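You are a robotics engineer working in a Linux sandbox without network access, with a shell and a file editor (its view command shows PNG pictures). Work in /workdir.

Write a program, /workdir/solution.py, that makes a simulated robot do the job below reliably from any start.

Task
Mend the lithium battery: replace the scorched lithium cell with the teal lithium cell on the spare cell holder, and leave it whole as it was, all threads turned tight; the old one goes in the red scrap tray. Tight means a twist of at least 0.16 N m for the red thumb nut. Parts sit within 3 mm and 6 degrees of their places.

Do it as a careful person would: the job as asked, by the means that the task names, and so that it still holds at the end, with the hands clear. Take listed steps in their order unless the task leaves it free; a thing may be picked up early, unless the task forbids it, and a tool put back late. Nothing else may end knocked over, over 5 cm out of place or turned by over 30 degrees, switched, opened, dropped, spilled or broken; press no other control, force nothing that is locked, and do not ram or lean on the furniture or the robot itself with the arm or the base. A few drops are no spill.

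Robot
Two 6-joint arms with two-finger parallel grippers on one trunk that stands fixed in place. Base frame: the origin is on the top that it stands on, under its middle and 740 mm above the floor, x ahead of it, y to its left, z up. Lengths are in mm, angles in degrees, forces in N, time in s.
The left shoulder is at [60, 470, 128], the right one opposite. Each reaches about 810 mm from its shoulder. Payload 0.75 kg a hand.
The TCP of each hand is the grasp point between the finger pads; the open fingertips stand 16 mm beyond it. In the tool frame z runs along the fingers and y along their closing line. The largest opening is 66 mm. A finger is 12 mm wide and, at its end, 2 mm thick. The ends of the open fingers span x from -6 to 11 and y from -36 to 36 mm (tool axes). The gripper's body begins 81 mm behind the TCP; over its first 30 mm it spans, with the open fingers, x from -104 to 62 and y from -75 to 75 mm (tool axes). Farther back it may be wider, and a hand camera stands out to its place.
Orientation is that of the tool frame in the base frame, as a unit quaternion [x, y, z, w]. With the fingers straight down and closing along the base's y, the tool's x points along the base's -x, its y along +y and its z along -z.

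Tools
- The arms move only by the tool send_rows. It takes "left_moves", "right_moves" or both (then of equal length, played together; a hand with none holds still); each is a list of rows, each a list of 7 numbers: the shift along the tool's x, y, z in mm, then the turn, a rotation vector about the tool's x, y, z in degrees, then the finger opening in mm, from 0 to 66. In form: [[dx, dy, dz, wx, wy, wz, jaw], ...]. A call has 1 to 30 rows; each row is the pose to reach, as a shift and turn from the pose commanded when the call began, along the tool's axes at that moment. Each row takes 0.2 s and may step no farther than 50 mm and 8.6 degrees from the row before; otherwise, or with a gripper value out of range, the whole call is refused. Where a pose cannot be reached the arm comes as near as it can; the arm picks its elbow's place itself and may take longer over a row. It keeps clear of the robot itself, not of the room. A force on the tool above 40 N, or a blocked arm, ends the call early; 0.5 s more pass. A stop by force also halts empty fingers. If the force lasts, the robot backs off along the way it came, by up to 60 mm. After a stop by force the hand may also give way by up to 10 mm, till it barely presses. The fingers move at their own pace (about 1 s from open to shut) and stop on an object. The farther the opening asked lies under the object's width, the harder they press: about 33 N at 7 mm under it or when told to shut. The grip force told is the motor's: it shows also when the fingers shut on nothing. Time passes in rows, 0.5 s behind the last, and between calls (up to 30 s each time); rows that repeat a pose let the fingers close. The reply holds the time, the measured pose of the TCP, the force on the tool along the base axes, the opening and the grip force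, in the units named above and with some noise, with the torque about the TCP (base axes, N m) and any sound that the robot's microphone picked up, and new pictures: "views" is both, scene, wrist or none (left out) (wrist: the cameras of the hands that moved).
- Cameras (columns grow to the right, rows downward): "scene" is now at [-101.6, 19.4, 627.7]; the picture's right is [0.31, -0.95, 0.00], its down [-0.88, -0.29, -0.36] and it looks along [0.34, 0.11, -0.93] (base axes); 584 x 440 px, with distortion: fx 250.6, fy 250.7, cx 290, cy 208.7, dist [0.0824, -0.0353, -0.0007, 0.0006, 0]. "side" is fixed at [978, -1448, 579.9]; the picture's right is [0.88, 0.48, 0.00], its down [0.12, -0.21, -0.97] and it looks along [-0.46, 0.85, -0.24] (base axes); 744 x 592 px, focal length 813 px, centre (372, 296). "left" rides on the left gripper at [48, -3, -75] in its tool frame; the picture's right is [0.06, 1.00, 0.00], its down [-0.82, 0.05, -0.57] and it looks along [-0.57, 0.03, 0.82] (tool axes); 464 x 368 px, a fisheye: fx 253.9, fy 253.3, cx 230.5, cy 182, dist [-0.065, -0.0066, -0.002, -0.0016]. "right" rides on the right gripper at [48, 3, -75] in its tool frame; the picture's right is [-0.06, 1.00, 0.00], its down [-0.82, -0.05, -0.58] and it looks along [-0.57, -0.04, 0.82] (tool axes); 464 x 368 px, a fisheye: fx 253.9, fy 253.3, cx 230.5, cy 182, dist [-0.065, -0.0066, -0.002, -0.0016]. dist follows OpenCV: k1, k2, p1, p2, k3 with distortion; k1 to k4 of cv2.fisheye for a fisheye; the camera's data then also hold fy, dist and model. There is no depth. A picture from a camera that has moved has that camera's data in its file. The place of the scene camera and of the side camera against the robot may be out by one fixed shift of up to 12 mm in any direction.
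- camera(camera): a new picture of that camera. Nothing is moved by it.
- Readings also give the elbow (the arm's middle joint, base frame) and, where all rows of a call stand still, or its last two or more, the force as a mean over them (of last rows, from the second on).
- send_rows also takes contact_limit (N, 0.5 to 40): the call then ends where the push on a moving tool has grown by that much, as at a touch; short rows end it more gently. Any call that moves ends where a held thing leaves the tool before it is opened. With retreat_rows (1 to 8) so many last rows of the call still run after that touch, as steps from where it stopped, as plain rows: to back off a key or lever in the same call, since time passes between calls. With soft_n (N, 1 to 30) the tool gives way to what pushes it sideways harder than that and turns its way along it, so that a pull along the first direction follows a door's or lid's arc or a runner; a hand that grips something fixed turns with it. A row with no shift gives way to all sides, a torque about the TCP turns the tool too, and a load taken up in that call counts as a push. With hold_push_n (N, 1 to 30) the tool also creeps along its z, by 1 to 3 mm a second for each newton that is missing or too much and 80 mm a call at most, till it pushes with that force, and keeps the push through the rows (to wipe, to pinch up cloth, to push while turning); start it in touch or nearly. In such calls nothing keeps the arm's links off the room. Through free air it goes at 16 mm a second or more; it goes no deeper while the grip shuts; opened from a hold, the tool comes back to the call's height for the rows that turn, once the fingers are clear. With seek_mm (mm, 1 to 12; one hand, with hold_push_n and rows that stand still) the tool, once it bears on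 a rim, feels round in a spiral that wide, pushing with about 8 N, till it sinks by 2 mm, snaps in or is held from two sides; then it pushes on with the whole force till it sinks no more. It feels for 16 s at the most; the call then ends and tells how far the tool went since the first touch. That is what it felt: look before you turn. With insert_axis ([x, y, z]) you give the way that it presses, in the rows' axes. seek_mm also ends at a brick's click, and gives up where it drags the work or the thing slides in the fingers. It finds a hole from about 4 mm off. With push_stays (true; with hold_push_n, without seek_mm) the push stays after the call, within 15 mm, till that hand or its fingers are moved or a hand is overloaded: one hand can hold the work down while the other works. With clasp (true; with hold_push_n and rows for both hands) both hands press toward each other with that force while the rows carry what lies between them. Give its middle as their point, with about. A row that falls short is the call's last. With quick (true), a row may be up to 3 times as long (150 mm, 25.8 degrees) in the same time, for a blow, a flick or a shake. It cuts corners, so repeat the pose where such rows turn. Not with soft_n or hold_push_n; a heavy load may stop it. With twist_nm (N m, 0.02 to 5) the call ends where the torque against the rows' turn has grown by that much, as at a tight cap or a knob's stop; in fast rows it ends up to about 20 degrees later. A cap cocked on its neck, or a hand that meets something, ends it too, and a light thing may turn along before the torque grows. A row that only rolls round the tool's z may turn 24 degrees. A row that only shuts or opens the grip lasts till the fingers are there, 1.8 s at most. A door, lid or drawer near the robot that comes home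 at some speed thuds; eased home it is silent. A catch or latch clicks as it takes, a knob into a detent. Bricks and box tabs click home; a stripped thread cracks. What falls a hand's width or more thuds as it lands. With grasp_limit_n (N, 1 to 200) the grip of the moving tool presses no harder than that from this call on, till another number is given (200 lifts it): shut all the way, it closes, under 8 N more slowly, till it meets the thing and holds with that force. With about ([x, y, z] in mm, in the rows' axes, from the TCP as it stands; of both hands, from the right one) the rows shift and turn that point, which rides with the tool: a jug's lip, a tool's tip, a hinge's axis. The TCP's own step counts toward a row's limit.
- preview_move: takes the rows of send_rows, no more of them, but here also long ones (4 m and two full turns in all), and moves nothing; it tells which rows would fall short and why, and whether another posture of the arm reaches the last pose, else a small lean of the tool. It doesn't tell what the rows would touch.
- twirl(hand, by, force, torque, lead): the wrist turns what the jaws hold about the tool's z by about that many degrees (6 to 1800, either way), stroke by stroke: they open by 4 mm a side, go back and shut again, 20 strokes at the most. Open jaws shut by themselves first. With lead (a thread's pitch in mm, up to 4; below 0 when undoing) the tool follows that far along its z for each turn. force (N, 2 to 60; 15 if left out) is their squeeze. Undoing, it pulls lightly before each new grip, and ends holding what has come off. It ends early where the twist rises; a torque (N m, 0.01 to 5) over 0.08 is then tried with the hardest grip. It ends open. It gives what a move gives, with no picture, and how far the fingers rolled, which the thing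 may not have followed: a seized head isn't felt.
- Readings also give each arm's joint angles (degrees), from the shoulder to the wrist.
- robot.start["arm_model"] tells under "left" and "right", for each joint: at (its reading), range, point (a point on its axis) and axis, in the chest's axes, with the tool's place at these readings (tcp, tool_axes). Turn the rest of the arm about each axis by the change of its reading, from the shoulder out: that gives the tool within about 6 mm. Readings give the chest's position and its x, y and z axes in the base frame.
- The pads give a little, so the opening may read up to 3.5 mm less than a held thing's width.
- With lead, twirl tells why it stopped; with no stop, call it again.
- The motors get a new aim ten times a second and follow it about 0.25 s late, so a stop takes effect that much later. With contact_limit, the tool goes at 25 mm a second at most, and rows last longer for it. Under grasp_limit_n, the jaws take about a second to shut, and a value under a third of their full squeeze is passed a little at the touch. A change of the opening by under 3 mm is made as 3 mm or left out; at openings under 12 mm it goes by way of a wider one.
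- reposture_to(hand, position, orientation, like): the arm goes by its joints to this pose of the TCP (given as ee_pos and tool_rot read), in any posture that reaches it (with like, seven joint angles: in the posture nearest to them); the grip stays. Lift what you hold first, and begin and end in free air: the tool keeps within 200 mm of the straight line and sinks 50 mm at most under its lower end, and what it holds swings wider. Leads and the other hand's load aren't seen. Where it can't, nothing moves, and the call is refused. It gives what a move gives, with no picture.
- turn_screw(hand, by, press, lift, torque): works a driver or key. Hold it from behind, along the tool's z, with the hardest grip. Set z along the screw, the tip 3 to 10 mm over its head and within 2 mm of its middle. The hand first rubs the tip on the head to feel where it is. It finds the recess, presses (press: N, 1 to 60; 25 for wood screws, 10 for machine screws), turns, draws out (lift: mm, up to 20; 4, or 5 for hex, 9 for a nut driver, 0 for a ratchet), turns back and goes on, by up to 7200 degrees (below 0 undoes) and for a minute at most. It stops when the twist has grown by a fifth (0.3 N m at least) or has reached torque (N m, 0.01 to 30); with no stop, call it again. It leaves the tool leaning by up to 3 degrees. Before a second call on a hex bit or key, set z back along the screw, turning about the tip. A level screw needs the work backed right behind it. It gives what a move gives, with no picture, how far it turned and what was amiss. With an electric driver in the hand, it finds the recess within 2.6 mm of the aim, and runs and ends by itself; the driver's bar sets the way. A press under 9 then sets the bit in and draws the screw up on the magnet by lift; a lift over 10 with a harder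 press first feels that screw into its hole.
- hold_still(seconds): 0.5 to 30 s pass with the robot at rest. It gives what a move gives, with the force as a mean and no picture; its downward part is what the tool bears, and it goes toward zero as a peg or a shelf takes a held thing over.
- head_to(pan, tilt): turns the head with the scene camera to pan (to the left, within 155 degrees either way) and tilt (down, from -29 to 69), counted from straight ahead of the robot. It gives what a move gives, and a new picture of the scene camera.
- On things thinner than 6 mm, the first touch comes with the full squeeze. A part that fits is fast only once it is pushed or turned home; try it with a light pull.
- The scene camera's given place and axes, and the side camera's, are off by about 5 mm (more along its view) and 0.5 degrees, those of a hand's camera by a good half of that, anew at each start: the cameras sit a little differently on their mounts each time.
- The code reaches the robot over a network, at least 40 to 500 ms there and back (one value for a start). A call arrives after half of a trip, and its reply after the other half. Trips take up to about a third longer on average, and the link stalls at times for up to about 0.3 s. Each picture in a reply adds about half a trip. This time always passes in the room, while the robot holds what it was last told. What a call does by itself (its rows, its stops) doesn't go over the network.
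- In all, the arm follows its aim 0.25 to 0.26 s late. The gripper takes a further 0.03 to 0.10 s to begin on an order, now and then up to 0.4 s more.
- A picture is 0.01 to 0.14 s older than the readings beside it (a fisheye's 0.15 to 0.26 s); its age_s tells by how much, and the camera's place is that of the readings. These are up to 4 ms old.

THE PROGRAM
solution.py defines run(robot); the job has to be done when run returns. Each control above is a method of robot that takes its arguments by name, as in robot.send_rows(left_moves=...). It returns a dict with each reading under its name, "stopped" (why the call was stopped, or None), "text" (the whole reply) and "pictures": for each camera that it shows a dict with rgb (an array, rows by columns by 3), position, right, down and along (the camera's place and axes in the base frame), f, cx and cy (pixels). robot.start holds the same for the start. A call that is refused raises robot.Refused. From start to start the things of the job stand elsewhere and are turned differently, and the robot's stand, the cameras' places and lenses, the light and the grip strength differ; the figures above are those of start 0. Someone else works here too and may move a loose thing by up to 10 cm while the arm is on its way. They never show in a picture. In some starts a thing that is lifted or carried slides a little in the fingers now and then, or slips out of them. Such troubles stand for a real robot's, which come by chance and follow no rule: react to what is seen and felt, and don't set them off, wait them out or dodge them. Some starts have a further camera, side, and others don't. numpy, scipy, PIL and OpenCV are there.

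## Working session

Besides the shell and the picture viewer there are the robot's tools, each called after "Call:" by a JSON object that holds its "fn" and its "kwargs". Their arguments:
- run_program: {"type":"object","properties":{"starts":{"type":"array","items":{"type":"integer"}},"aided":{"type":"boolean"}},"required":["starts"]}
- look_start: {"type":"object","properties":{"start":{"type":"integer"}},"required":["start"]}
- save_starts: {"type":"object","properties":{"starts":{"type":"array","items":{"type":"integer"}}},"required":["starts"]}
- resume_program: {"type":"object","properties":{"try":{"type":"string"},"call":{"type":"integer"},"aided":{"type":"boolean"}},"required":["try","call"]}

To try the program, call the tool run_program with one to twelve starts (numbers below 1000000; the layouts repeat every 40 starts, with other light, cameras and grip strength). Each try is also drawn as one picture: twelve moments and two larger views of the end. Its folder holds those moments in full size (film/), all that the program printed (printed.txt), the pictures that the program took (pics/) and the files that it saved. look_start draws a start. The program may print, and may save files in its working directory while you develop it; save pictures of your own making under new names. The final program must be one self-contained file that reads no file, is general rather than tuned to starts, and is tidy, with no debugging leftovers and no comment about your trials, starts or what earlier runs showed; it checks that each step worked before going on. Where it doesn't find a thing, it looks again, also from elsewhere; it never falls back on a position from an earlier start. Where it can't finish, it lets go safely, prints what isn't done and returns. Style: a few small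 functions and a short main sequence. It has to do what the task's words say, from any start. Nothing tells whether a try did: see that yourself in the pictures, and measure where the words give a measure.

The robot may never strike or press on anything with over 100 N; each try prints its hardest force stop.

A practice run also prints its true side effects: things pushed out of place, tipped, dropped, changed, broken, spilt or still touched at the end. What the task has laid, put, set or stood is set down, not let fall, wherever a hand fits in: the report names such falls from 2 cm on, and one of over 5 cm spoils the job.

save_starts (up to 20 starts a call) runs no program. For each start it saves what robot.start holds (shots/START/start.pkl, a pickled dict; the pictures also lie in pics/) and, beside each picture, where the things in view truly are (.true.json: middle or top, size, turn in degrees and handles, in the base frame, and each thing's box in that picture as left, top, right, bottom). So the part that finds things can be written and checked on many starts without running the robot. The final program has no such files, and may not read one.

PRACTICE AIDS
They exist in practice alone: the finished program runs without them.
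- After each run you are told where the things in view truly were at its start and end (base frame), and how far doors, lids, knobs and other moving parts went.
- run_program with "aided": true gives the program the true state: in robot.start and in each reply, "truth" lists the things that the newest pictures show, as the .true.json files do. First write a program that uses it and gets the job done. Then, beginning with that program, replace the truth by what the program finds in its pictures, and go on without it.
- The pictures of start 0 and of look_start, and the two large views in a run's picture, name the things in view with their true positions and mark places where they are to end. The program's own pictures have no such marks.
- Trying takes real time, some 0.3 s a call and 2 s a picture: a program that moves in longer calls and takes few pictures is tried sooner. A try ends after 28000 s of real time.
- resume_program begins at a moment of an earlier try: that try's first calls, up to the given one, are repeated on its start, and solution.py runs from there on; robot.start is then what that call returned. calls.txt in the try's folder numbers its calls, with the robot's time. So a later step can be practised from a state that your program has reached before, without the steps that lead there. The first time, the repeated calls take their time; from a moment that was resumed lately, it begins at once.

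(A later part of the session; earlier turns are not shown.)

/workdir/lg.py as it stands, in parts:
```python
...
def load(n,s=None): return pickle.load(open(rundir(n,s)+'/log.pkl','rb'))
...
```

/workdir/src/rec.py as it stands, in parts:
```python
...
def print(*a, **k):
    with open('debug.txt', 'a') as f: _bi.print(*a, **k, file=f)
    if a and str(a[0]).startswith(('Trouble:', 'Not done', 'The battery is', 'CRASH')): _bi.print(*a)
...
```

Call:
{"fn": "run_program", "kwargs": {"starts": [1057,1070,1072,1073,1074,1075,1076,1077,1078,1079,1080,1081]}}

```text
start 1057: the program ran to its end; ended at 1185 s after 524 calls; force stops 0; side effects: none; picture: runs/061_start1057/film.png
truly, at the start (base frame, mm): battery base middle [194.0, -17.0, 52.0], turned -111.0 degrees; teal lithium cell middle [205.0, 13.0, 41.0], turned -111.0 degrees; teal lithium cell middle [197.0, -7.0, 41.0], turned -111.0 degrees; teal lithium cell middle [165.0, -270.0, 9.0], turned -71.0 degrees; teal lithium cell middle [182.0, -46.0, 41.0], turned -111.0 degrees; grey battery hood middle [194.0, -17.0, 78.0], turned -111.0 degrees; red thumb nut middle [215.0, 39.0, 102.0], turned -111.0 degrees; red thumb nut middle [172.0, -73.0, 102.0], turned -111.0 degrees; scorched lithium cell middle [190.0, -27.0, 41.0], turned -111.0 degrees; red scrap tray top [194.0, 170.0, 4.0], turned -105.0 degrees; battery leaflet middle [425.0, -171.0, 133.0], turned -88.0 degrees; red scrap tray middle [194.0, 170.0, 14.0], turned -105.0 degrees; yellow polishing cloth middle [373.0, 310.0, 18.0], its own corners [[447.0, 290.0, 1.0], [462.0, 374.0, 7.0], [289.0, 288.0, 1.0], [364.0, 185.0, 1.0]], 29% lying open; spare cell holder middle [232.0, -283.0, 11.0], turned -87.0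 degrees
truly, at the end (base frame, mm): battery base middle [191.0, -13.0, 52.0], turned -112.0 degrees; teal lithium cell middle [203.0, 17.0, 41.0], turned -112.0 degrees; teal lithium cell middle [195.0, -3.0, 41.0], turned -112.0 degrees; teal lithium cell middle [187.0, -22.0, 41.0], turned -8.0 degrees; teal lithium cell middle [179.0, -42.0, 41.0], turned -112.0 degrees; grey battery hood middle [191.0, -13.0, 78.0], turned -112.0 degrees; red thumb nut middle [214.0, 43.0, 102.0], turned -130.0 degrees; red thumb nut middle [168.0, -68.0, 102.0], turned -106.0 degrees; scorched lithium cell middle [190.0, 176.0, 13.0], turned 75.0 degrees; red scrap tray top [194.0, 170.0, 4.0], turned -105.0 degrees; spare cell holder middle [232.0, -283.0, 11.0], turned -87.0 degrees; yellow polishing cloth middle [373.0, 310.0, 18.0], its own corners [[447.0, 290.0, 1.0], [462.0, 374.0, 7.0], [289.0, 288.0, 1.0], [364.0, 185.0, 1.0]], 29% lying open; battery leaflet middle [425.0, -171.0, 133.0], turned -88.0 degrees; red scrap tray middle [194.0, 170.0, 14.0], turned -105.0 degrees
Trouble: the hood is not where it was
The battery is mended.

start 1070: the program ran to its end; ended at 1245 s after 485 calls; force stops 0; side effects: none; picture: runs/061_start1070/film.png
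truly, at the start (base frame, mm): battery base middle [133.0, 182.0, 52.0], turned 45.0 degrees; teal lithium cell middle [111.0, 160.0, 41.0], turned 45.0 degrees; teal lithium cell middle [126.0, 175.0, 41.0], turned 45.0 degrees; teal lithium cell middle [-3.0, 256.0, 37.0], turned 91.0 degrees; teal lithium cell middle [156.0, 204.0, 41.0], turned 45.0 degrees; grey battery hood middle [133.0, 182.0, 78.0], turned 45.0 degrees; red thumb nut middle [91.0, 140.0, 102.0], turned 45.0 degrees; red thumb nut middle [176.0, 225.0, 102.0], turned 45.0 degrees; scorched lithium cell middle [141.0, 190.0, 41.0], turned 45.0 degrees; red scrap tray top [8.0, -267.0, 4.0], turned 84.0 degrees; spare cell holder middle [-3.0, 256.0, 11.0], turned 91.0 degrees
truly, at the end (base frame, mm): battery base middle [130.0, 190.0, 52.0], turned 44.0 degrees; teal lithium cell middle [108.0, 169.0, 41.0], turned 44.0 degrees; teal lithium cell middle [123.0, 183.0, 41.0], turned 44.0 degrees; teal lithium cell middle [138.0, 197.0, 41.0], turned 46.0 degrees; teal lithium cell middle [153.0, 212.0, 41.0], turned 44.0 degrees; grey battery hood middle [131.0, 190.0, 78.0], turned 44.0 degrees; red thumb nut middle [87.0, 149.0, 102.0], turned 17.0 degrees; red thumb nut middle [174.0, 232.0, 102.0], turned -8.0 degrees; scorched lithium cell middle [10.0, -263.0, 13.0], turned 145.0 degrees; red scrap tray top [8.0, -267.0, 4.0], turned 84.0 degrees; red scrap tray middle [8.0, -267.0, 14.0], turned 84.0 degrees; spare cell holder middle [-3.0, 256.0, 11.0], turned 91.0 degrees
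Trouble: the views of the battery do not agree
The battery is mended.

start 1072: the program ran to its end; ended at 1224 s after 502 calls; force stops 0; side effects: none; picture: runs/061_start1072/film.png
truly, at the start (base frame, mm): battery base middle [187.0, -12.0, 52.0], turned -113.0 degrees; teal lithium cell middle [199.0, 17.0, 41.0], turned -113.0 degrees; teal lithium cell middle [191.0, -2.0, 41.0], turned -113.0 degrees; teal lithium cell middle [213.0, -193.0, 37.0], turned -79.0 degrees; teal lithium cell middle [174.0, -41.0, 41.0], turned -113.0 degrees; grey battery hood middle [187.0, -12.0, 78.0], turned -113.0 degrees; red thumb nut middle [210.0, 43.0, 102.0], turned -113.0 degrees; red thumb nut middle [163.0, -67.0, 102.0], turned -113.0 degrees; scorched lithium cell middle [183.0, -22.0, 41.0], turned -113.0 degrees; red scrap tray top [201.0, 320.0, 4.0], turned -89.0 degrees; battery leaflet middle [371.0, 13.0, 133.0], turned -89.0 degrees; spare cell holder middle [213.0, -193.0, 11.0], turned -79.0 degrees; red scrap tray middle [201.0, 320.0, 14.0], turned -89.0 degrees; yellow polishing cloth middle [373.0, 410.0, 18.0], its own corners [[447.0, 390.0, 1.0], [462.0, 474.0, 7.0], [289.0, 388.0, 1.0], [364.0, 285.0, 1.0]], 29% lying open
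truly, at the end (base frame, mm): battery base middle [181.0, -12.0, 52.0], turned -111.0 degrees; teal lithium cell middle [192.0, 17.0, 41.0], turned -111.0 degrees; teal lithium cell middle [185.0, -3.0, 41.0], turned -111.0 degrees; teal lithium cell middle [177.0, -22.0, 41.0], turned -100.0 degrees; teal lithium cell middle [169.0, -42.0, 41.0], turned -111.0 degrees; grey battery hood middle [182.0, -12.0, 78.0], turned -111.0 degrees; red thumb nut middle [202.0, 43.0, 102.0], turned 127.0 degrees; red thumb nut middle [159.0, -68.0, 102.0], turned 141.0 degrees; scorched lithium cell middle [180.0, 330.0, 13.0], turned 163.0 degrees; red scrap tray top [201.0, 320.0, 4.0], turned -89.0 degrees; red scrap tray middle [201.0, 320.0, 14.0], turned -89.0 degrees; yellow polishing cloth middle [372.0, 415.0, 17.0], its own corners [[447.0, 390.0, 1.0], [462.0, 475.0, 5.0], [289.0, 388.0, 1.0], [369.0, 313.0, 1.0]], 27% lying open; battery leaflet middle [359.0, 134.0, 133.0], turned -94.0 degrees; spare cell holder middle [213.0, -194.0, 11.0], turned -79.0 degrees
Trouble: the spacer is not where it was
The battery is mended.

start 1073: the program ran to its end; ended at 1083 s after 457 calls; force stops 0; side effects: none; picture: runs/061_start1073/film.png
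truly, at the start (base frame, mm): battery base middle [181.0, 62.0, 52.0], turned -146.0 degrees; teal lithium cell middle [207.0, 80.0, 41.0], turned -146.0 degrees; teal lithium cell middle [190.0, 68.0, 41.0], turned -146.0 degrees; teal lithium cell middle [271.0, -170.0, 33.0], turned -136.0 degrees; teal lithium cell middle [155.0, 45.0, 41.0], turned -146.0 degrees; grey battery hood middle [181.0, 62.0, 78.0], turned -146.0 degrees; red thumb nut middle [231.0, 96.0, 102.0], turned -146.0 degrees; red thumb nut middle [131.0, 29.0, 102.0], turned -146.0 degrees; scorched lithium cell middle [173.0, 56.0, 41.0], turned -146.0 degrees; red scrap tray top [261.0, 232.0, 4.0], turned -103.0 degrees; yellow polishing cloth middle [423.0, 360.0, 18.0], its own corners [[497.0, 340.0, 1.0], [512.0, 424.0, 7.0], [339.0, 337.0, 1.0], [414.0, 234.0, 1.0]], 29% lying open; spare cell holder middle [283.0, -237.0, 11.0], turned -82.0 degrees; red scrap tray middle [261.0, 232.0, 14.0], turned -103.0 degrees; battery leaflet middle [473.0, 14.0, 133.0], turned -93.0 degrees
truly, at the end (base frame, mm): battery base middle [181.0, 67.0, 52.0], turned -148.0 degrees; teal lithium cell middle [208.0, 84.0, 41.0], turned -148.0 degrees; teal lithium cell middle [190.0, 73.0, 41.0], turned -148.0 degrees; teal lithium cell middle [172.0, 62.0, 41.0], turned -174.0 degrees; teal lithium cell middle [154.0, 51.0, 41.0], turned -148.0 degrees; grey battery hood middle [181.0, 68.0, 78.0], turned -148.0 degrees; red thumb nut middle [232.0, 99.0, 102.0], turned 148.0 degrees; red thumb nut middle [130.0, 36.0, 102.0], turned 73.0 degrees; scorched lithium cell middle [257.0, 231.0, 13.0], turned 109.0 degrees; red scrap tray top [261.0, 232.0, 4.0], turned -103.0 degrees; red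 scrap tray middle [261.0, 232.0, 14.0], turned -103.0 degrees; spare cell holder middle [283.0, -237.0, 11.0], turned -82.0 degrees; yellow polishing cloth middle [423.0, 360.0, 18.0], its own corners [[497.0, 340.0, 1.0], [512.0, 424.0, 7.0], [339.0, 337.0, 1.0], [414.0, 234.0, 1.0]], 29% lying open
The battery is mended.

start 1074: the program ran to its end; ended at 1086 s after 462 calls; force stops 0; side effects: none; picture: runs/061_start1074/film.png
truly, at the start (base frame, mm): battery base middle [204.0, 27.0, 52.0], turned -124.0 degrees; teal lithium cell middle [222.0, 53.0, 41.0], turned -124.0 degrees; teal lithium cell middle [210.0, 36.0, 41.0], turned -124.0 degrees; teal lithium cell middle [163.0, -270.0, 33.0], turned 41.0 degrees; teal lithium cell middle [186.0, 1.0, 41.0], turned -124.0 degrees; grey battery hood middle [204.0, 27.0, 78.0], turned -124.0 degrees; red thumb nut middle [238.0, 77.0, 102.0], turned -124.0 degrees; red thumb nut middle [170.0, -22.0, 102.0], turned -124.0 degrees; scorched lithium cell middle [198.0, 19.0, 41.0], turned -124.0 degrees; red scrap tray top [194.0, 254.0, 4.0], turned -93.0 degrees; battery leaflet middle [458.0, -58.0, 133.0], turned -90.0 degrees; spare cell holder middle [238.0, -248.0, 11.0], turned -72.0 degrees; red scrap tray middle [194.0, 254.0, 14.0], turned -93.0 degrees; yellow polishing cloth middle [373.0, 310.0, 18.0], its own corners [[447.0, 290.0, 1.0], [462.0, 374.0, 7.0], [289.0, 288.0, 1.0], [364.0, 185.0, 1.0]], 29% lying open
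truly, at the end (base frame, mm): battery base middle [204.0, 33.0, 52.0], turned -120.0 degrees; teal lithium cell middle [220.0, 60.0, 41.0], turned -121.0 degrees; teal lithium cell middle [209.0, 42.0, 41.0], turned -120.0 degrees; teal lithium cell middle [199.0, 24.0, 41.0], turned 31.0 degrees; teal lithium cell middle [188.0, 5.0, 41.0], turned -120.0 degrees; grey battery hood middle [205.0, 32.0, 78.0], turned -120.0 degrees; red thumb nut middle [234.0, 85.0, 102.0], turned 167.0 degrees; red thumb nut middle [174.0, -19.0, 102.0], turned 85.0 degrees; scorched lithium cell middle [207.0, 250.0, 13.0], turned -31.0 degrees; red scrap tray top [194.0, 254.0, 4.0], turned -93.0 degrees; spare cell holder middle [238.0, -248.0, 11.0], turned -72.0 degrees; red scrap tray middle [194.0, 254.0, 14.0], turned -93.0 degrees; yellow polishing cloth middle [373.0, 310.0, 18.0], its own corners [[447.0, 290.0, 1.0], [462.0, 374.0, 7.0], [289.0, 288.0, 1.0], [364.0, 185.0, 1.0]], 29% lying open; battery leaflet middle [458.0, -58.0, 133.0], turned -90.0 degrees
The battery is mended.

start 1075: the program ran to its end; ended at 1055 s after 452 calls; force stops 0; side effects: none; picture: runs/061_start1075/film.png
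truly, at the start (base frame, mm): battery base middle [255.0, -25.0, 52.0], turned -92.0 degrees; teal lithium cell middle [256.0, 6.0, 41.0], turned -92.0 degrees; teal lithium cell middle [256.0, -15.0, 41.0], turned -92.0 degrees; teal lithium cell middle [283.0, -173.0, 33.0], turned -148.0 degrees; teal lithium cell middle [254.0, -57.0, 41.0], turned -92.0 degrees; grey battery hood middle [255.0, -25.0, 78.0], turned -92.0 degrees; red thumb nut middle [257.0, 35.0, 102.0], turned -92.0 degrees; red thumb nut middle [254.0, -85.0, 102.0], turned -92.0 degrees; scorched lithium cell middle [255.0, -36.0, 41.0], turned -92.0 degrees; red scrap tray top [276.0, 221.0, 4.0], turned -87.0 degrees; battery leaflet middle [469.0, -114.0, 133.0], turned -99.0 degrees; red scrap tray middle [276.0, 221.0, 14.0], turned -87.0 degrees; spare cell holder middle [254.0, -244.0, 11.0], turned -121.0 degrees; yellow polishing cloth middle [423.0, 360.0, 18.0], its own corners [[497.0, 340.0, 1.0], [512.0, 424.0, 7.0], [339.0, 338.0, 1.0], [414.0, 235.0, 1.0]], 29% lying open
truly, at the end (base frame, mm): battery base middle [258.0, -28.0, 52.0], turned -95.0 degrees; teal lithium cell middle [261.0, 3.0, 41.0], turned -94.0 degrees; teal lithium cell middle [259.0, -18.0, 41.0], turned -94.0 degrees; teal lithium cell middle [258.0, -39.0, 41.0], turned -143.0 degrees; teal lithium cell middle [256.0, -60.0, 41.0], turned -94.0 degrees; grey battery hood middle [259.0, -29.0, 78.0], turned -94.0 degrees; red thumb nut middle [263.0, 31.0, 102.0], turned -109.0 degrees; red thumb nut middle [253.0, -88.0, 102.0], turned -151.0 degrees; scorched lithium cell middle [278.0, 229.0, 13.0], turned 19.0 degrees; red scrap tray top [276.0, 222.0, 4.0], turned -87.0 degrees; spare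 cell holder middle [254.0, -244.0, 11.0], turned -121.0 degrees; red scrap tray middle [276.0, 222.0, 14.0], turned -87.0 degrees; yellow polishing cloth middle [423.0, 360.0, 18.0], its own corners [[497.0, 340.0, 1.0], [512.0, 424.0, 7.0], [339.0, 338.0, 1.0], [414.0, 235.0, 1.0]], 29% lying open; battery leaflet middle [469.0, -114.0, 133.0], turned -99.0 degrees
The battery is mended.

start 1076: the program ran to its end; ended at 1166 s after 480 calls; force stops 0; side effects: none; picture: runs/061_start1076/film.png
truly, at the start (base frame, mm): battery base middle [200.0, -38.0, 52.0], turned -69.0 degrees; teal lithium cell middle [189.0, -8.0, 41.0], turned -69.0 degrees; teal lithium cell middle [197.0, -28.0, 41.0], turned -69.0 degrees; teal lithium cell middle [212.0, -288.0, 33.0], turned 92.0 degrees; teal lithium cell middle [212.0, -67.0, 41.0], turned -69.0 degrees; grey battery hood middle [200.0, -38.0, 78.0], turned -69.0 degrees; red thumb nut middle [179.0, 18.0, 102.0], turned -69.0 degrees; red thumb nut middle [222.0, -94.0, 102.0], turned -69.0 degrees; scorched lithium cell middle [204.0, -48.0, 41.0], turned -69.0 degrees; red scrap tray top [251.0, 167.0, 4.0], turned -86.0 degrees; battery leaflet middle [460.0, -123.0, 133.0], turned -84.0 degrees; red scrap tray middle [251.0, 167.0, 14.0], turned -86.0 degrees; spare cell holder middle [261.0, -262.0, 11.0], turned -92.0 degrees; yellow polishing cloth middle [423.0, 310.0, 18.0], its own corners [[497.0, 290.0, 1.0], [512.0, 374.0, 7.0], [339.0, 287.0, 1.0], [414.0, 184.0, 1.0]], 29% lying open
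truly, at the end (base frame, mm): battery base middle [195.0, -35.0, 52.0], turned -73.0 degrees; teal lithium cell middle [185.0, -5.0, 41.0], turned -73.0 degrees; teal lithium cell middle [192.0, -25.0, 41.0], turned -73.0 degrees; teal lithium cell middle [197.0, -45.0, 41.0], turned 159.0 degrees; teal lithium cell middle [204.0, -65.0, 41.0], turned -73.0 degrees; grey battery hood middle [194.0, -36.0, 78.0], turned -73.0 degrees; red thumb nut middle [177.0, 22.0, 102.0], turned -140.0 degrees; red thumb nut middle [212.0, -92.0, 102.0], turned -83.0 degrees; scorched lithium cell middle [245.0, 177.0, 13.0], turned 65.0 degrees; red scrap tray top [251.0, 167.0, 4.0], turned -86.0 degrees; spare cell holder middle [261.0, -262.0, 11.0], turned -92.0 degrees; yellow polishing cloth middle [423.0, 310.0, 18.0], its own corners [[497.0, 290.0, 1.0], [512.0, 374.0, 7.0], [339.0, 287.0, 1.0], [414.0, 184.0, 1.0]], 29% lying open; red scrap tray middle [251.0, 167.0, 14.0], turned -86.0 degrees; battery leaflet middle [460.0, -123.0, 133.0], turned -84.0 degrees
The battery is mended.

start 1077: the program ran to its end; ended at 1247 s after 466 calls; force stops 0; side effects: none; picture: runs/061_start1077/film.png
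truly, at the start (base frame, mm): battery base middle [188.0, 37.0, 52.0], turned -55.0 degrees; teal lithium cell middle [170.0, 63.0, 41.0], turned -55.0 degrees; teal lithium cell middle [182.0, 45.0, 41.0], turned -55.0 degrees; teal lithium cell middle [242.0, -129.0, 33.0], turned 93.0 degrees; teal lithium cell middle [206.0, 11.0, 41.0], turned -55.0 degrees; grey battery hood middle [188.0, 37.0, 78.0], turned -55.0 degrees; red thumb nut middle [154.0, 86.0, 102.0], turned -55.0 degrees; red thumb nut middle [222.0, -12.0, 102.0], turned -55.0 degrees; scorched lithium cell middle [194.0, 28.0, 41.0], turned -55.0 degrees; red scrap tray top [213.0, 289.0, 4.0], turned -78.0 degrees; battery leaflet middle [404.0, 63.0, 133.0], turned -86.0 degrees; red scrap tray middle [213.0, 289.0, 14.0], turned -78.0 degrees; yellow polishing cloth middle [373.0, 410.0, 18.0], its own corners [[447.0, 390.0, 1.0], [462.0, 474.0, 7.0], [289.0, 387.0, 1.0], [364.0, 284.0, 1.0]], 29% lying open; spare cell holder middle [222.0, -192.0, 11.0], turned -75.0 degrees
truly, at the end (base frame, mm): battery base middle [184.0, 36.0, 52.0], turned -62.0 degrees; teal lithium cell middle [169.0, 64.0, 41.0], turned -62.0 degrees; teal lithium cell middle [179.0, 46.0, 41.0], turned -62.0 degrees; teal lithium cell middle [189.0, 27.0, 41.0], turned 119.0 degrees; teal lithium cell middle [199.0, 8.0, 41.0], turned -62.0 degrees; grey battery hood middle [184.0, 37.0, 78.0], turned -62.0 degrees; red thumb nut middle [156.0, 89.0, 102.0], turned -115.0 degrees; red thumb nut middle [212.0, -17.0, 102.0], turned 146.0 degrees; scorched lithium cell middle [226.0, 281.0, 13.0], turned -45.0 degrees; red scrap tray top [214.0, 289.0, 4.0], turned -78.0 degrees; red scrap tray middle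 [214.0, 289.0, 14.0], turned -78.0 degrees; yellow polishing cloth middle [373.0, 410.0, 18.0], its own corners [[447.0, 390.0, 1.0], [462.0, 474.0, 7.0], [289.0, 387.0, 1.0], [364.0, 284.0, 1.0]], 29% lying open; spare cell holder middle [222.0, -192.0, 11.0], turned -75.0 degrees; battery leaflet middle [404.0, 63.0, 133.0], turned -86.0 degrees
The battery is mended.

start 1078: the program ran to its end; ended at 1228 s after 465 calls; force stops 0; side effects: none; picture: runs/061_start1078/film.png
truly, at the start (base frame, mm): battery base middle [142.0, -76.0, 52.0], turned -106.0 degrees; teal lithium cell middle [150.0, -46.0, 41.0], turned -106.0 degrees; teal lithium cell middle [144.0, -66.0, 41.0], turned -106.0 degrees; teal lithium cell middle [269.0, -265.0, 33.0], turned 154.0 degrees; teal lithium cell middle [133.0, -107.0, 41.0], turned -106.0 degrees; grey battery hood middle [142.0, -76.0, 78.0], turned -106.0 degrees; red thumb nut middle [158.0, -18.0, 102.0], turned -106.0 degrees; red thumb nut middle [125.0, -134.0, 102.0], turned -106.0 degrees; scorched lithium cell middle [139.0, -86.0, 41.0], turned -106.0 degrees; red scrap tray top [242.0, 250.0, 4.0], turned -85.0 degrees; spare cell holder middle [256.0, -216.0, 11.0], turned -101.0 degrees; battery leaflet middle [416.0, -32.0, 133.0], turned -91.0 degrees; red scrap tray middle [242.0, 250.0, 14.0], turned -85.0 degrees; yellow polishing cloth middle [423.0, 360.0, 18.0], its own corners [[497.0, 340.0, 1.0], [512.0, 424.0, 7.0], [339.0, 337.0, 1.0], [414.0, 234.0, 1.0]], 29% lying open
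truly, at the end (base frame, mm): battery base middle [137.0, -86.0, 52.0], turned -106.0 degrees; teal lithium cell middle [146.0, -56.0, 41.0], turned -106.0 degrees; teal lithium cell middle [140.0, -76.0, 41.0], turned -106.0 degrees; teal lithium cell middle [135.0, -96.0, 41.0], turned 45.0 degrees; teal lithium cell middle [128.0, -116.0, 41.0], turned -106.0 degrees; orange cell spacer middle [137.0, -87.0, 70.0], turned -106.0 degrees; blue contact board middle [137.0, -87.0, 82.0], turned -106.0 degrees; grey battery hood middle [137.0, -87.0, 78.0], turned -106.0 degrees; red thumb nut middle [154.0, -29.0, 102.0], turned 94.0 degrees; red thumb nut middle [120.0, -144.0, 102.0], turned -104.0 degrees; scorched lithium cell middle [244.0, 251.0, 13.0], turned -7.0 degrees; red scrap tray top [242.0, 250.0, 4.0], turned -85.0 degrees; red scrap tray middle [242.0, 250.0, 14.0], turned -85.0 degrees; spare cell holder middle [256.0, -216.0, 11.0], turned -101.0 degrees; yellow polishing cloth middle [423.0, 360.0, 18.0], its own corners [[497.0, 340.0, 1.0], [512.0, 424.0, 7.0], [339.0, 337.0, 1.0], [414.0, 234.0, 1.0]], 29% lying open
The battery is mended.

start 1079: the program ran to its end; ended at 1107 s after 475 calls; force stops 0; side effects: none; picture: runs/061_start1079/film.png
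truly, at the start (base frame, mm): battery base middle [180.0, 34.0, 52.0], turned -129.0 degrees; teal lithium cell middle [200.0, 58.0, 41.0], turned -129.0 degrees; teal lithium cell middle [187.0, 42.0, 41.0], turned -129.0 degrees; teal lithium cell middle [163.0, -241.0, 33.0], turned 26.0 degrees; teal lithium cell middle [160.0, 10.0, 41.0], turned -129.0 degrees; grey battery hood middle [180.0, 34.0, 78.0], turned -129.0 degrees; red thumb nut middle [218.0, 81.0, 102.0], turned -129.0 degrees; red thumb nut middle [142.0, -12.0, 102.0], turned -129.0 degrees; scorched lithium cell middle [174.0, 26.0, 41.0], turned -129.0 degrees; red scrap tray top [196.0, 219.0, 4.0], turned -95.0 degrees; battery leaflet middle [447.0, -81.0, 133.0], turned -93.0 degrees; yellow polishing cloth middle [373.0, 310.0, 18.0], its own corners [[447.0, 290.0, 1.0], [462.0, 374.0, 7.0], [289.0, 287.0, 1.0], [364.0, 184.0, 1.0]], 29% lying open; red scrap tray middle [196.0, 219.0, 14.0], turned -95.0 degrees; spare cell holder middle [227.0, -296.0, 11.0], turned -87.0 degrees
truly, at the end (base frame, mm): battery base middle [175.0, 28.0, 52.0], turned -126.0 degrees; teal lithium cell middle [194.0, 53.0, 41.0], turned -126.0 degrees; teal lithium cell middle [182.0, 36.0, 41.0], turned -126.0 degrees; teal lithium cell middle [169.0, 20.0, 41.0], turned 11.0 degrees; teal lithium cell middle [157.0, 2.0, 41.0], turned -126.0 degrees; grey battery hood middle [175.0, 28.0, 78.0], turned -126.0 degrees; red thumb nut middle [211.0, 76.0, 102.0], turned -100.0 degrees; red thumb nut middle [140.0, -21.0, 102.0], turned -48.0 degrees; scorched lithium cell middle [200.0, 223.0, 13.0], turned -50.0 degrees; red scrap tray top [196.0, 219.0, 4.0], turned -95.0 degrees; spare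 cell holder middle [227.0, -296.0, 11.0], turned -87.0 degrees; yellow polishing cloth middle [373.0, 310.0, 18.0], its own corners [[447.0, 290.0, 1.0], [462.0, 374.0, 7.0], [289.0, 287.0, 1.0], [364.0, 184.0, 1.0]], 29% lying open; red scrap tray middle [196.0, 219.0, 14.0], turned -95.0 degrees; battery leaflet middle [447.0, -81.0, 133.0], turned -93.0 degrees
The battery is mended.

start 1080: the program ran to its end; ended at 1195 s after 478 calls; force stops 0; side effects: none; picture: runs/061_start1080/film.png
truly, at the start (base frame, mm): battery base middle [139.0, 150.0, 52.0], turned 68.0 degrees; teal lithium cell middle [128.0, 121.0, 41.0], turned 68.0 degrees; teal lithium cell middle [136.0, 140.0, 41.0], turned 68.0 degrees; teal lithium cell middle [-43.0, 235.0, 33.0], turned 146.0 degrees; teal lithium cell middle [151.0, 179.0, 41.0], turned 68.0 degrees; grey battery hood middle [139.0, 150.0, 78.0], turned 68.0 degrees; red thumb nut middle [117.0, 95.0, 102.0], turned 68.0 degrees; red thumb nut middle [162.0, 206.0, 102.0], turned 68.0 degrees; scorched lithium cell middle [143.0, 160.0, 41.0], turned 68.0 degrees; red scrap tray top [8.0, -198.0, 4.0], turned 88.0 degrees
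truly, at the end (base frame, mm): battery base middle [126.0, 159.0, 52.0], turned 73.0 degrees; teal lithium cell middle [117.0, 129.0, 41.0], turned 73.0 degrees; teal lithium cell middle [123.0, 149.0, 41.0], turned 72.0 degrees; teal lithium cell middle [129.0, 169.0, 41.0], turned 48.0 degrees; teal lithium cell middle [136.0, 189.0, 41.0], turned 73.0 degrees; grey battery hood middle [127.0, 159.0, 78.0], turned 73.0 degrees; red thumb nut middle [109.0, 102.0, 102.0], turned -180.0 degrees; red thumb nut middle [144.0, 217.0, 102.0], turned 19.0 degrees; scorched lithium cell middle [4.0, -206.0, 13.0], turned 117.0 degrees; red scrap tray top [8.0, -198.0, 4.0], turned 88.0 degrees; spare cell holder middle [0.0, 270.0, 11.0], turned 90.0 degrees; red scrap tray middle [8.0, -198.0, 14.0], turned 88.0 degrees
The battery is mended.

start 1081: the program ran to its end; ended at 1228 s after 463 calls; force stops 0; side effects: none; picture: runs/061_start1081/film.png
truly, at the start (base frame, mm): battery base middle [266.0, -79.0, 52.0], turned -112.0 degrees; teal lithium cell middle [278.0, -49.0, 41.0], turned -112.0 degrees; teal lithium cell middle [270.0, -69.0, 41.0], turned -112.0 degrees; teal lithium cell middle [233.0, -273.0, 33.0], turned 140.0 degrees; teal lithium cell middle [255.0, -108.0, 41.0], turned -112.0 degrees; grey battery hood middle [266.0, -79.0, 78.0], turned -112.0 degrees; red thumb nut middle [288.0, -23.0, 102.0], turned -112.0 degrees; red thumb nut middle [244.0, -135.0, 102.0], turned -112.0 degrees; scorched lithium cell middle [262.0, -89.0, 41.0], turned -112.0 degrees; red scrap tray top [241.0, 162.0, 4.0], turned -81.0 degrees; battery leaflet middle [459.0, -59.0, 133.0], turned -88.0 degrees; spare cell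 holder middle [293.0, -240.0, 11.0], turned -96.0 degrees; red scrap tray middle [241.0, 162.0, 14.0], turned -81.0 degrees; yellow polishing cloth middle [423.0, 310.0, 18.0], its own corners [[497.0, 290.0, 1.0], [512.0, 374.0, 7.0], [339.0, 287.0, 1.0], [414.0, 184.0, 1.0]], 29% lying open
truly, at the end (base frame, mm): battery base middle [256.0, -80.0, 52.0], turned -118.0 degrees; teal lithium cell middle [271.0, -52.0, 41.0], turned -118.0 degrees; teal lithium cell middle [261.0, -70.0, 41.0], turned -117.0 degrees; teal lithium cell middle [251.0, -89.0, 41.0], turned 170.0 degrees; teal lithium cell middle [241.0, -108.0, 41.0], turned -118.0 degrees; orange cell spacer middle [255.0, -80.0, 70.0], turned -118.0 degrees; blue contact board middle [256.0, -81.0, 82.0], turned -118.0 degrees; grey battery hood middle [256.0, -81.0, 78.0], turned -118.0 degrees; red thumb nut middle [284.0, -27.0, 102.0], turned 165.0 degrees; red thumb nut middle [228.0, -133.0, 102.0], turned -128.0 degrees; scorched lithium cell middle [239.0, 164.0, 13.0], turned -6.0 degrees; red scrap tray top [241.0, 162.0, 4.0], turned -81.0 degrees; spare cell holder middle [293.0, -240.0, 11.0], turned -96.0 degrees; yellow polishing cloth middle [423.0, 310.0, 18.0], its own corners [[497.0, 290.0, 1.0], [512.0, 374.0, 7.0], [339.0, 287.0, 1.0], [414.0, 184.0, 1.0]], 29% lying open; red scrap tray middle [241.0, 162.0, 14.0], turned -81.0 degrees
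The battery is mended.
```

View /workdir/runs/061_start1072/film.png

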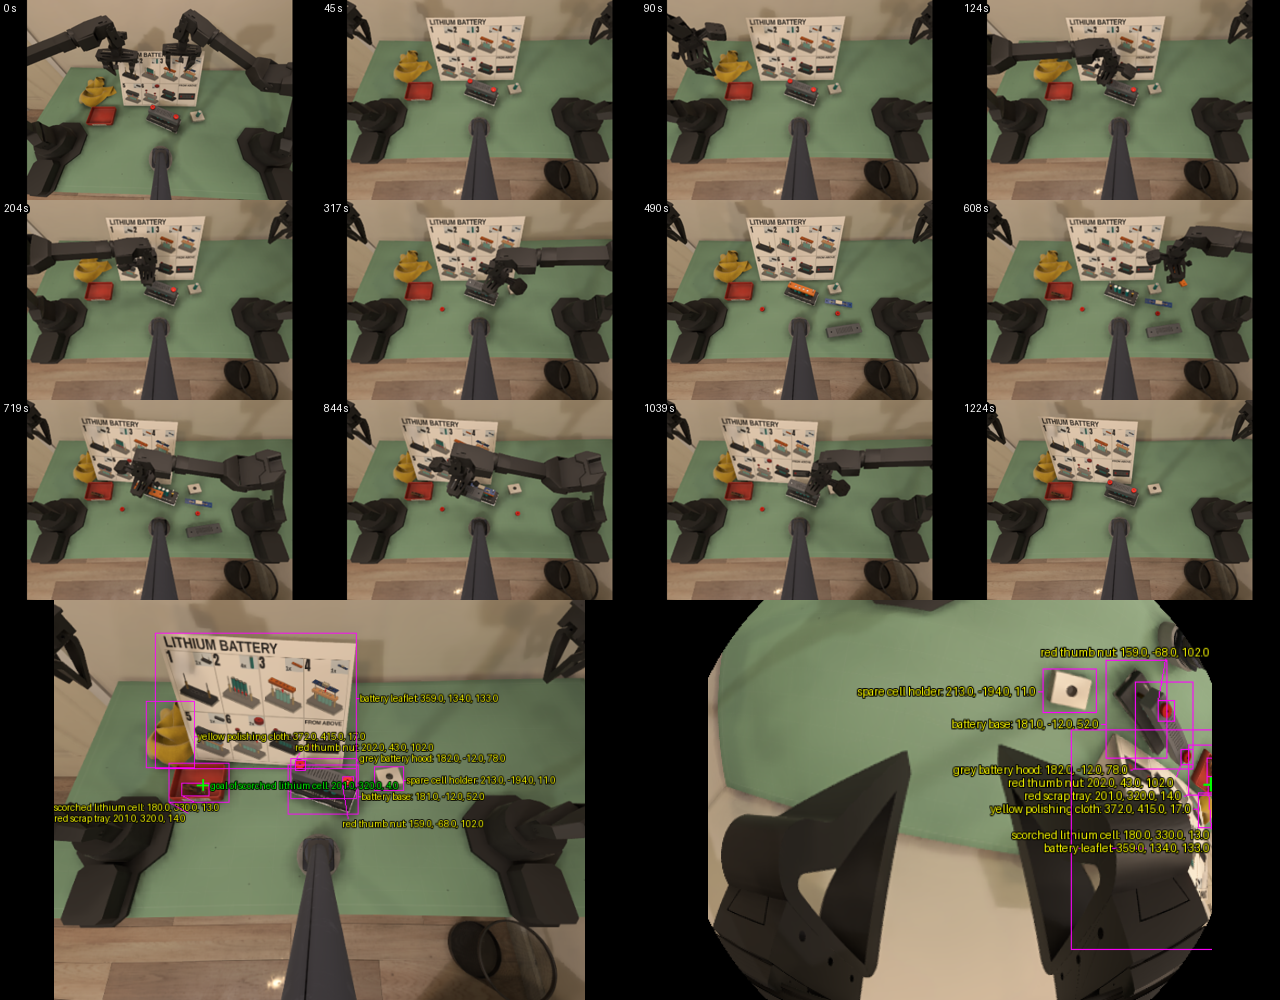

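```bash
cd /workdir && ls runs/061_start1072 runs/061_start1072/film; f=$(find runs/061_start1072 -name debug.txt); cut -c1-170 $f | grep -v -E "stroke|turned to|gate|cal " | head -120; cat show.py
```

```text
runs/061_start1072:
calls.txt
debug.txt
film
film.png
log.pkl
pics
printed.txt
solution.py

runs/061_start1072/film:
00_0s.png
01_45s.png
02_90s.png
03_124s.png
04_204s.png
05_317s.png
06_490s.png
07_608s.png
08_719s.png
09_844s.png
10_1039s.png
11_1224s.png
scene battery [(0.84, array([192., -12.,   0.]))]
mount right [ 2.8  1.4 -2.4 -0.5  0.3  0.1] 0.95
right [-0.1 -0.3  0.1  1.9 -1.1  1.6 -0.  -0. ] 0.48
mount left [-3.4  0.8  1.1 -0.1 -0.4  0. ] 0.97
left [-0.9  0.1  0.4 -2.2 -0.8 -0.6  0.   0. ] 0.46
scene battery [(0.84, array([192., -12.,   0.]))]
offset [-4.8  3.4  0. ]
scene tray [(0.8, array([200., 336.,   0.]))]
   confirm tray [(0.91, 0.94, array([201.3, 323. ,  -1.3])), (0.3, 0.93, array([201.3, 323. ,  -1.3]))] 
scene spare cell [(0.45, array([ 216., -196.,    0.])), (0.3, array([ 203.1, -183.1,    9. ]))]
   confirm spare cell [(0.3, 0.66, array([ 214.7, -188.4,   -0.1]))] 
== 1 take off the nut call 35 t=101
   spot nut left [112 192   0] 280 36.0 18.2
   spot nut right [  52 -192    0] 80 26.362799 17.9
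   sight nut 25 battery [-0.6  0.7 -0.   0. ] 0.86
   sight nut 5 battery [ 0.1 -0.2 -0.  -0. ] 0.88
   hold nut [ 0.5 -0.1  1.1 -0.4 -0.5  0. ] z 18.1 0.65 22.7 px 2.5 
   spot nut left [100 192   0] 320 34.3628 18.2
   hold nut [-0.2  0.2  0.4  1.   1.1 -0. ] z 17.7 0.91 22.7 px 1.0 
   sight nut 8 nut [-0.1  0.3 -0.9 -0. ] 0.96
== 2 take off the nut call 75 t=228
   spot nut left [160 204   0] 300 28.7876 18.0
   spot nut right [  76 -192    0] 60 28.775198 17.7
   sight nut 25 battery [-0.4  2.2  0.   1.1] 0.84
   sight nut 5 battery [-0.2 -0.6 -0.  -0. ] 0.77
   hold nut [ 0.8 -1.   0.6 -0.6 -0.6  0. ] z 18.8 0.70 22.7 px 3.3 
   spot nut right [  76 -192    0] 100 26.362799 17.7
   hold nut [-0.2  0.2  0.4  1.6  1.9  0. ] z 18.4 0.82 22.7 px 1.9 
   sight nut 8 nut [ 1.3  0.9 -0.4 -0. ] 0.94
== 3 take off the hood call 115 t=341
   spot hood left [148 144   0] 240 28.0 17.2
   spot hood right [  -8 -204    0] 100 28.0 17.2
   sight hood 25 battery [ 0.1 -0.6  0.   0.5] 0.88
   sight hood 5 battery [-0.4 -0.1  0.  -0. ] 0.95
   hold hood [ 0.1 -0.2 -0.1  0.1  0.1 -0.1] z 32.6 0.93 41.0 px 1.0 
   spot hood right [  -8 -204    0] 100 28.0 17.3
   hold hood [ 0.1 -0.3 -2.7  0.1  0.2 -0.1] z 35.3 0.93 41.0 px 4.4 
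   sight hood 8 hood [ 0.9  0.9  0.7 -0.1] 0.83
== 4 take off the board call 139 t=439
   spot board left [ -8 204   0] 260 28.0 17.1
   spot board right [ 136 -216    0] 80 31.9628 17.4
   sight board 25 battery [ 0.3  0.9  0.  -0.1] 0.85
   sight board 5 battery [-0.1 -0.4  0.   0.1] 0.91
   hold board [-0.4  0.4  1.4 -0.2  0.7 -0.2] z 22.2 0.76 16.6 px 2.8 
   spot board right [ 136 -204    0] 80 26.362799 18.5
   hold board [ 0.   0.   0.1 -0.1 -0.1 -0.1] z 22.1 0.76 16.6 px 0.7 
   sight board 8 board [-0.3  0.1  0.5 -0.2] 0.79
== 5 take off the spacer call 161 t=483
   spot spacer left [ -8 204   0] 260 28.0 17.1
   spot spacer right [ 304 -336    0] 20 28.0 15.9
   sight spacer 25 battery [-0.1 -0.3 -0.  -0.1] 0.97
   sight spacer 5 battery [-0.  -0.3 -0.   0.1] 0.99
   hold spacer [ 0.1 -0.1  0.2  0.3 -0.  -0.1] z 18.7 0.91 29.1 px 0.8 
   spot spacer right [ 304 -336    0] 20 28.0 15.9
   hold spacer [ 0.7 -0.3 -0.7  0.4 -0.6  0.1] z 19.7 0.92 29.1 px 2.7 
   sight spacer 8 spacer [-0.6 -0.4 -0.2 -0.2] 0.94
== 6 find the scorched cell call 186 t=532
greens [ 1.1 -0.4  1.3  1.2] 0.53
== 7 put it into the tray call 189 t=539
   sight scorched cell 25 battery [ 0.1 -1.5  0.  -1.1] 0.85
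   sight scorched cell 5 battery [ 0.1 -0.  -0.  -0.1] 0.84
   hold scorched cell [-1.9 -1.2 -1.2 -0.4  0.5  0. ] z 54.1 0.57 16.6 px 3.7 
   sight tray 30 tray [ 0.3 -0.1 -0.2  0. ] 0.96
   tray 0.0
   scrap rate 55 17.7
   hold scorched cell [-3.3  0.1 -1.3  0.   2.1  0. ] z 55.3 0.56 16.6 px 5.0 
   sight tray 30 tray [-0.4  0.1  0.  -0. ] 0.93
   tray 0.09309309309309309
== 8 fit the spare cell call 215 t=601
   sight spare cell 25 spare cell [-0.1  0.4  0.2 -0. ] 0.60
   sight spare cell 5 spare cell [-0.1  0.5  0.5  0. ] 0.61
   hold spare cell [ 1.9  1.3  0.5  1.  -0.4  0. ] z 53.2 0.65 16.6 px 4.9 
   sight battery 25 battery [-0.5  1.6  0.   1.2] 0.77
   sight battery 6 battery [ 0.2 -0.1  0.  -0. ] 0.82
   hold spare cell [-2.2 -3.   1.6 -1.7  1.5 -0. ] z 51.7 0.87 16.6 px 5.6 
   hold spare cell [-0.2 -0.2  0.5  0.  -0.1 -0. ] z 51.2 0.74 16.6 px 0.5 
   sight spare cell 6 battery [-0.2  0.5  0.   0.1] 0.81
   seat spare cell [-0.2 -0.1 -0.2  0.   0.2 -0. ] 0.71 
== 9 fit the spacer call 248 t=662
   sight spacer 25 spacer [-0.7 -0.2  0.1 -0.1] 1.00
   sight spacer 5 spacer [-0. -0. -0.  0.] 0.00
Trouble: the spacer is not where it was
   at call 254 t=673
scene spacer [(0.88, array([ 376., -280.,    0.]))]
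   confirm spacer [(0.97, 1.0, array([ 365.2, -269.5,   -0.1])), (0.3, 1.0, array([ 365.2, -269.5,    0. ]))] 
   sight spacer 25 spacer [-0.6 -0.1  0.2  0.1] 1.00
   sight spacer 5 spacer [ 0.4  0.4 -0.5  0.1] 0.98
   hold spacer [ 0.8  0.7 -0.3  0.3 -0.8 -0.1] z 18.5 0.92 29.1 px 3.5 
   sight battery 25 battery [ 0.2 -0.3 -0.  -0. ] 0.69
   sight battery 6 battery [-0.2 -0.1 -0.  -0.2] 0.70
   hold spacer [-0.3  0.1  0.2  0.2 -0.1  0.1] z 18.2 0.95 29.1 px 0.9 
   hold spacer [-0.   0.1 -0.1  0.3  0.   0.1] z 18.6 0.93 29.1 px 0.3 
   sight spacer 6 battery [ 0.  -0.2 -0.  -0. ] 0.90
   seat spacer [ 0.5  0.  -0.9  0.1 -0.6 -0.2] 0.99 
== 10 fit the board call 296 t=754
   sight board 25 board [ 0.3 -0.3  0.7  0. ] 0.82
   sight board 5 board [-0.4  0.4 -0.2 -0.1] 0.84
   hold board [-0.5 -0.4 -0.2 -0.3  0.3 -0.2] z 25.6 0.80 16.6 px 1.6 
   sight battery 25 battery [ 0.2 -0.  -0.  -0.5] 0.98
   sight battery 6 battery [-0.  -0.2 -0.   0.1] 0.98
   hold board [-0.2 -0.1  0.8 -0.1  0.4  0.1] z 24.8 0.81 16.6 px 1.2 
   hold board [ 0.2 -0.  -1.4 -0.1  0.3 -0. ] z 26.2 0.92 16.6 px 2.0 
   sight board 6 battery [-0.1  0.9  0.   0.2] 0.90
   seat board [ 0.  -0.1 -0.1 -0.2 -0.1 -0.1] 0.97 
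== 11 fit the hood call 332 t=817
   sight hood 25 hood [ 0.3 -0.6  1.  -0.2] 0.68
   sight hood 5 hood [-0.5  0.4 -0.4  0.2] 0.84
   hold hood [ 0.7  0.3 -0.6  0.2 -0.2  0.1] z 31.6 0.93 41.0 px 2.1 
   sight battery 25 battery [ 0.1  0.3  0.  -0.3] 0.71
   sight battery 6 battery [-0.1 -0.2  0.   0.1] 0.81
   hold hood [-0.2  0.1  0.1  0.1  0.2  0. ] z 31.5 0.94 41.0 px 0.7 
   hold hood [-0.2  0.   0.1 -0.   0.2 -0.1] z 31.5 0.94 41.0 px 0.8 
   sight hood 6 battery [-0.1 -0.1  0.   0.2] 0.93
   seat hood [-0.3  0.   0.4  0.   0.3 -0.1] 0.94 
== 12 fasten the nut call 362 t=872
   sight nut 25 nut [-0.1  0.1 -0.1 -0. ] 0.99
   sight nut 5 nut [ 0.1  0.3 -0.4 -0. ] 0.95
   hold nut [-1.2  0.3  1.2  0.9  1.3  0. ] z 18.1 0.89 22.4 px 2.3 
   sight battery 25 battery [-1.2  0.1 -0.   0.6] 0.79
   sight battery 6 battery [ 0.2 -0.1  0.  -0.3] 0.82
import sys
from lg import *
from vis import *
from parts import *
n,s=int(sys.argv[1]),int(sys.argv[2]); tags=sys.argv[3].split(','); sel=eval('np.s_[%s]'%sys.argv[4]) if len(sys.argv)>4 else np.s_[:]
cols=int(sys.argv[5]) if len(sys.argv)>5 else 4; sc=float(sys.argv[6]) if len(sys.argv)>6 else 1
log,notes=load(n,s); V=[v for v in views(n,None,s) if any(v.tag.startswith(t) for t in tags)][sel]; ims=[]
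for v in V:
    for x in notes:
        if x[1]==v.i and x[0]=='fit': v.settle(x[2],x[4],0,0,x[7])
        if x[1]==v.i and x[0]=='hold': v.fit(x[2],x[4],v.tool,0,0,[1]*6,x[5])
    ims.append(dots(v,2))
import os
if os.path.exists('v/m.png'): os.remove('v/m.png')
mont(ims,'v/m.png',cols,sc/2,['%d %s'%(v.i,v.tag) for v in V])
```

```bash
cd /workdir && cat lg.py; cat src/scene.py; sed -n 262,292p src/job.py; python3 - <<'E'
from lg import *
import numpy as np
log,notes=load(61,1072)
print(type(log[0]), log[250].keys() if isinstance(log[250],dict) else len(log[250]))
E
```

```text
import sys,pickle,glob; sys.path[:0]=['/workdir/src','/workdir']
import numpy as np, cv2
np.set_printoptions(precision=2, suppress=True, linewidth=200)
def rundir(n,s=None):
    return sorted(glob.glob('/workdir/runs/%03d_start%s'%(n,'*' if s is None else s)))[0]
def load(n,s=None): return pickle.load(open(rundir(n,s)+'/log.pkl','rb'))
def pic(log,i,cam):
    p=dict(log[i][2]['pictures'][cam]); p['rgb']=cv2.imdecode(p['rgb'],1); return p
from mont import mont
def views(n,tag=None,s=None):
    from vis import View
    log,notes=load(n,s); out=[]
    for x in notes:
        if x[0]=='view' and (tag is None or x[3].startswith(tag)):
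            v=View(pic(log,x[1],x[2]),x[4]); v.tag,v.tool,v.mount,v.mask,v.i,v.rep,v.side=x[3],x[5],x[6],x[7],x[1],log[x[1]][2],x[2]; out.append(v)
    return out
def bgr(v,mask=False):
    im=v.rgb[:,:,::-1].copy()
    if mask:
        c,_=cv2.findContours(v.mask,cv2.RETR_LIST,cv2.CHAIN_APPROX_NONE); cv2.drawContours(im,c,-1,(255,255,0),1)
    return im
def dots(v,s=2):
    from geo import apply
    img=cv2.resize(bgr(v),None,fx=s,fy=s,interpolation=cv2.INTER_CUBIC)
    if hasattr(v,'last'):
        P,T,w=v.last
        for u,k in zip(v.pixels(apply(T,P)),w): cv2.circle(img,tuple(np.round(((u+.5)*s-.5)*16).astype(int)),14,(0,255,255) if k>.5 else (255,0,255),-1,cv2.LINE_AA,4)
    return img
from parts import *
# ---------------------------------------------------------------- the bench from above

MESH, MAST = 4, 45
MAP = grid(np.arange(-260, 561, MESH), np.arange(-560, 561, MESH)).reshape(206, -1, 2)


def tint(rgb):
    r, g, b = np.moveaxis(np.log(np.maximum(rgb, 0) + 8.), -1, 0)
    return np.stack([r - g, b - g, (r + g + b) / 20], -1)


def likeness(view, colour):
    """How like the colour each pixel is (0 to 1), with the bench as the reference for white."""
    green = -tint(view.image)[..., :2].max(-1)
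    low, high = np.percentile(green[view.mask > 0], [75, 95])
    balanced = view.image * BENCH / np.median(view.image[(green > low) & (green < high)], 0)
    scale = norm(tint(colour) - tint(GREY if colour == BENCH else BENCH))
    return np.float32(view.mask * np.clip(1.7 - 2 * norm(tint(balanced) - tint(colour)) / scale, 0, 1))


def from_above(view, image, height):
    points = apply(inv(view.T), np.dstack([MAP, np.full(MAP.shape[:2], height)]))
    return np.clip(view.sample(view.pixels(points), image)[..., 0], 0, 1) * (points[..., 2] > 0)


def marks(shape, rest, ring):
    """Groups of points, each with the colour that shows there when the shape rests on the bench."""
    groups = {}
    for index, solid in enumerate(shape):
        ticks = [np.linspace(-1, 1, int(h / 12) + 2) * (1 - 5 / max(h, 7)) for h in solid[4:7]]
        points, above = solid[1:4] + solid[4:7] * grid(*ticks), shape[index + 1:]
        hidden = (abs(points[:, None, :2] - above[:, 1:3]) < above[:, 4:6] + 3).all(-1) & (above[:, 6] > 1)
        if solid[6] > 1:
            groups.setdefault(tuple(solid[7:]), []).extend(apply(rest, points[~hidden.any(1)]))
    half = abs(apply(rest, corners(shape))).max(0)[:2] + ring
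    around = np.array([(x, y) for x, y in grid(span(1, .5), span(1, .5)) if max(abs(x), abs(y)) == 1]) * half
    groups[BENCH] = np.c_[around, 0 * around[:, 0]]
    return [(colour, np.array(points)) for colour, points in groups.items() if len(points)]


def find(view, shape, rest, ring, allowed=1):
    """Score (0 to 1) and likeliest pose of a shape that rests on the bench, by its colours."""
    groups, layers = marks(shape, rest, ring), {}
    for colour, points in groups:
        like = likeness(view, colour)
        layers.update({(colour, z): from_above(view, like, z) for z in set(points[:, 2].round())})
    found = []
    for yaw in range(0, 180, 10):
        score = allowed
        for colour, points in groups:
            cells = np.round(apply(flat(yaw=yaw), points)[:, :2] / MESH).astype(int)
            shares = [np.roll(layers[colour, z], -cell, (0, 1)) for cell, z in zip(cells, points[:, 2].round())]
            score = score * np.mean(shares, 0) ** (1 / len(groups))
        score = cv2.GaussianBlur(score, (0, 0), .8)
        found.append((score.max(), flat(*MAP.reshape(-1, 2)[score.argmax()], 0, yaw) @ rest))
    return best(found)


def distance(mask):
    """How far each cell of the map lies inside the mask; below 0 outside it."""
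    inside, outside = (cv2.distanceTransform(np.uint8(m), cv2.DIST_L2, 5) for m in (mask, ~mask))
    return MESH * (inside - outside)


def covered(points):
    """The cells of the map under the hull of the points."""
    cells = np.int32((points[:, :2] - MAP[0, 0]) / MESH + .5)[:, ::-1].copy()
    return cv2.fillConvexPoly(np.zeros(MAP.shape[:2], np.uint8), cv2.convexHull(cells), 1)


class Bench:
    """The free room over the bench; whatever is not known is taken to rise steeply from its outline."""

    def __init__(self, view, bodies):
        bare = np.uint8(cv2.medianBlur(from_above(view, likeness(view, BENCH), 0), 3) > .8)
        known, eye = np.zeros(bare.shape), view.T[:3, 3]
        for points in [apply(T, corners(solid[None])) for shape, T in bodies for solid in shape]:
            bare |= cv2.dilate(covered(eye + (points - eye) * eye[2] / (eye[2] - points[:, 2:])), np.ones((5, 5)))
            known = np.maximum(known, covered(points) * points[:, 2].max())
        inside = distance(cv2.morphologyEx(bare, cv2.MORPH_OPEN, np.ones((7, 7))) == 0)
        height = np.maximum(known, np.interp(inside, [0, 20, 63], [0, 40, 300]))
        height[norm(MAP) < MAST] = 999
        self.space = np.stack([distance(height <= z) for z in range(0, 300, 5)], -1)

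    def room(self, points):
        """How far the nearest of the points is, sideways, from anything that reaches its height."""
        cells = np.clip((points - [*MAP[0, 0], 5]) / [MESH, MESH, 5] + .5, 0, np.array(self.space.shape) - 1)
        return self.space[tuple(np.moveaxis(cells.astype(int), -1, 0))].min(-1)


        for T, in self.sightings(self.battery):
            return raised(T, -T[2, 3])
        raise Trouble('the battery is nowhere to be seen')


# ---------------------------------------------------------------- handling

class Job(Workplace):
    def spot(self, arms, part, rest, grasps):
        """Score and pose of a free place for the part, which the arms reach and the first serves with all grasps."""
        half = abs(apply(rest, corners(part.shape))).max(0)
        hand = np.r_[BODY, FINGERS + np.sign(FINGERS) * [0, part.opening / 2, 0]]
        footprint = grid(span(half[0], half[0] / 6), span(half[1], half[1]), [0])
        points = np.vstack([footprint] + [apply(rest @ grasp, hand) for grasp in grasps])
        options = grid(range(-140, 370, 12), span(400, 12), [0])
        for arm in arms:
            options = options[(arm.excess(options + [0, 0, 90]) < 0) & (norm(options[:, :2] - arm.shoulder) > 230)]
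        for place in self.shunned:
            options = options[norm(options - place) > 60]
        yaws, away = np.arange(0, 360, 20), options[:, :2] - arms[0].shoulder
        room = np.stack([self.bench.room(options[:, None] + apply(flat(yaw=yaw), points)) for yaw in yaws], 1)
        score = np.minimum(room, 26) - abs(wrap(yaws + yaw_of(rest @ grasps[0]) - bearing(away)[:, None])) / 40
        strain = np.interp(norm(away), [230, 275, 480, 580], [8, 4, 7.5, 15])
        score -= (norm(options - self.battery.T[:3, 3]) / 60 + strain)[:, None]
        for i, j in np.argwhere(room > 6)[np.argsort(-score[room > 6])]:
            T = flat(*options[i], yaws[j]) @ rest
            if all(arms[0].joints_for(T @ grasp, 12) is not None for grasp in grasps):
                print('   spot', part.name, arms[0].side, options[i], yaws[j], room[i, j], '%.1f' % score[i, j])  #DEV
                return score[i, j], T
        return -99, None

<class 'tuple'> 3
```

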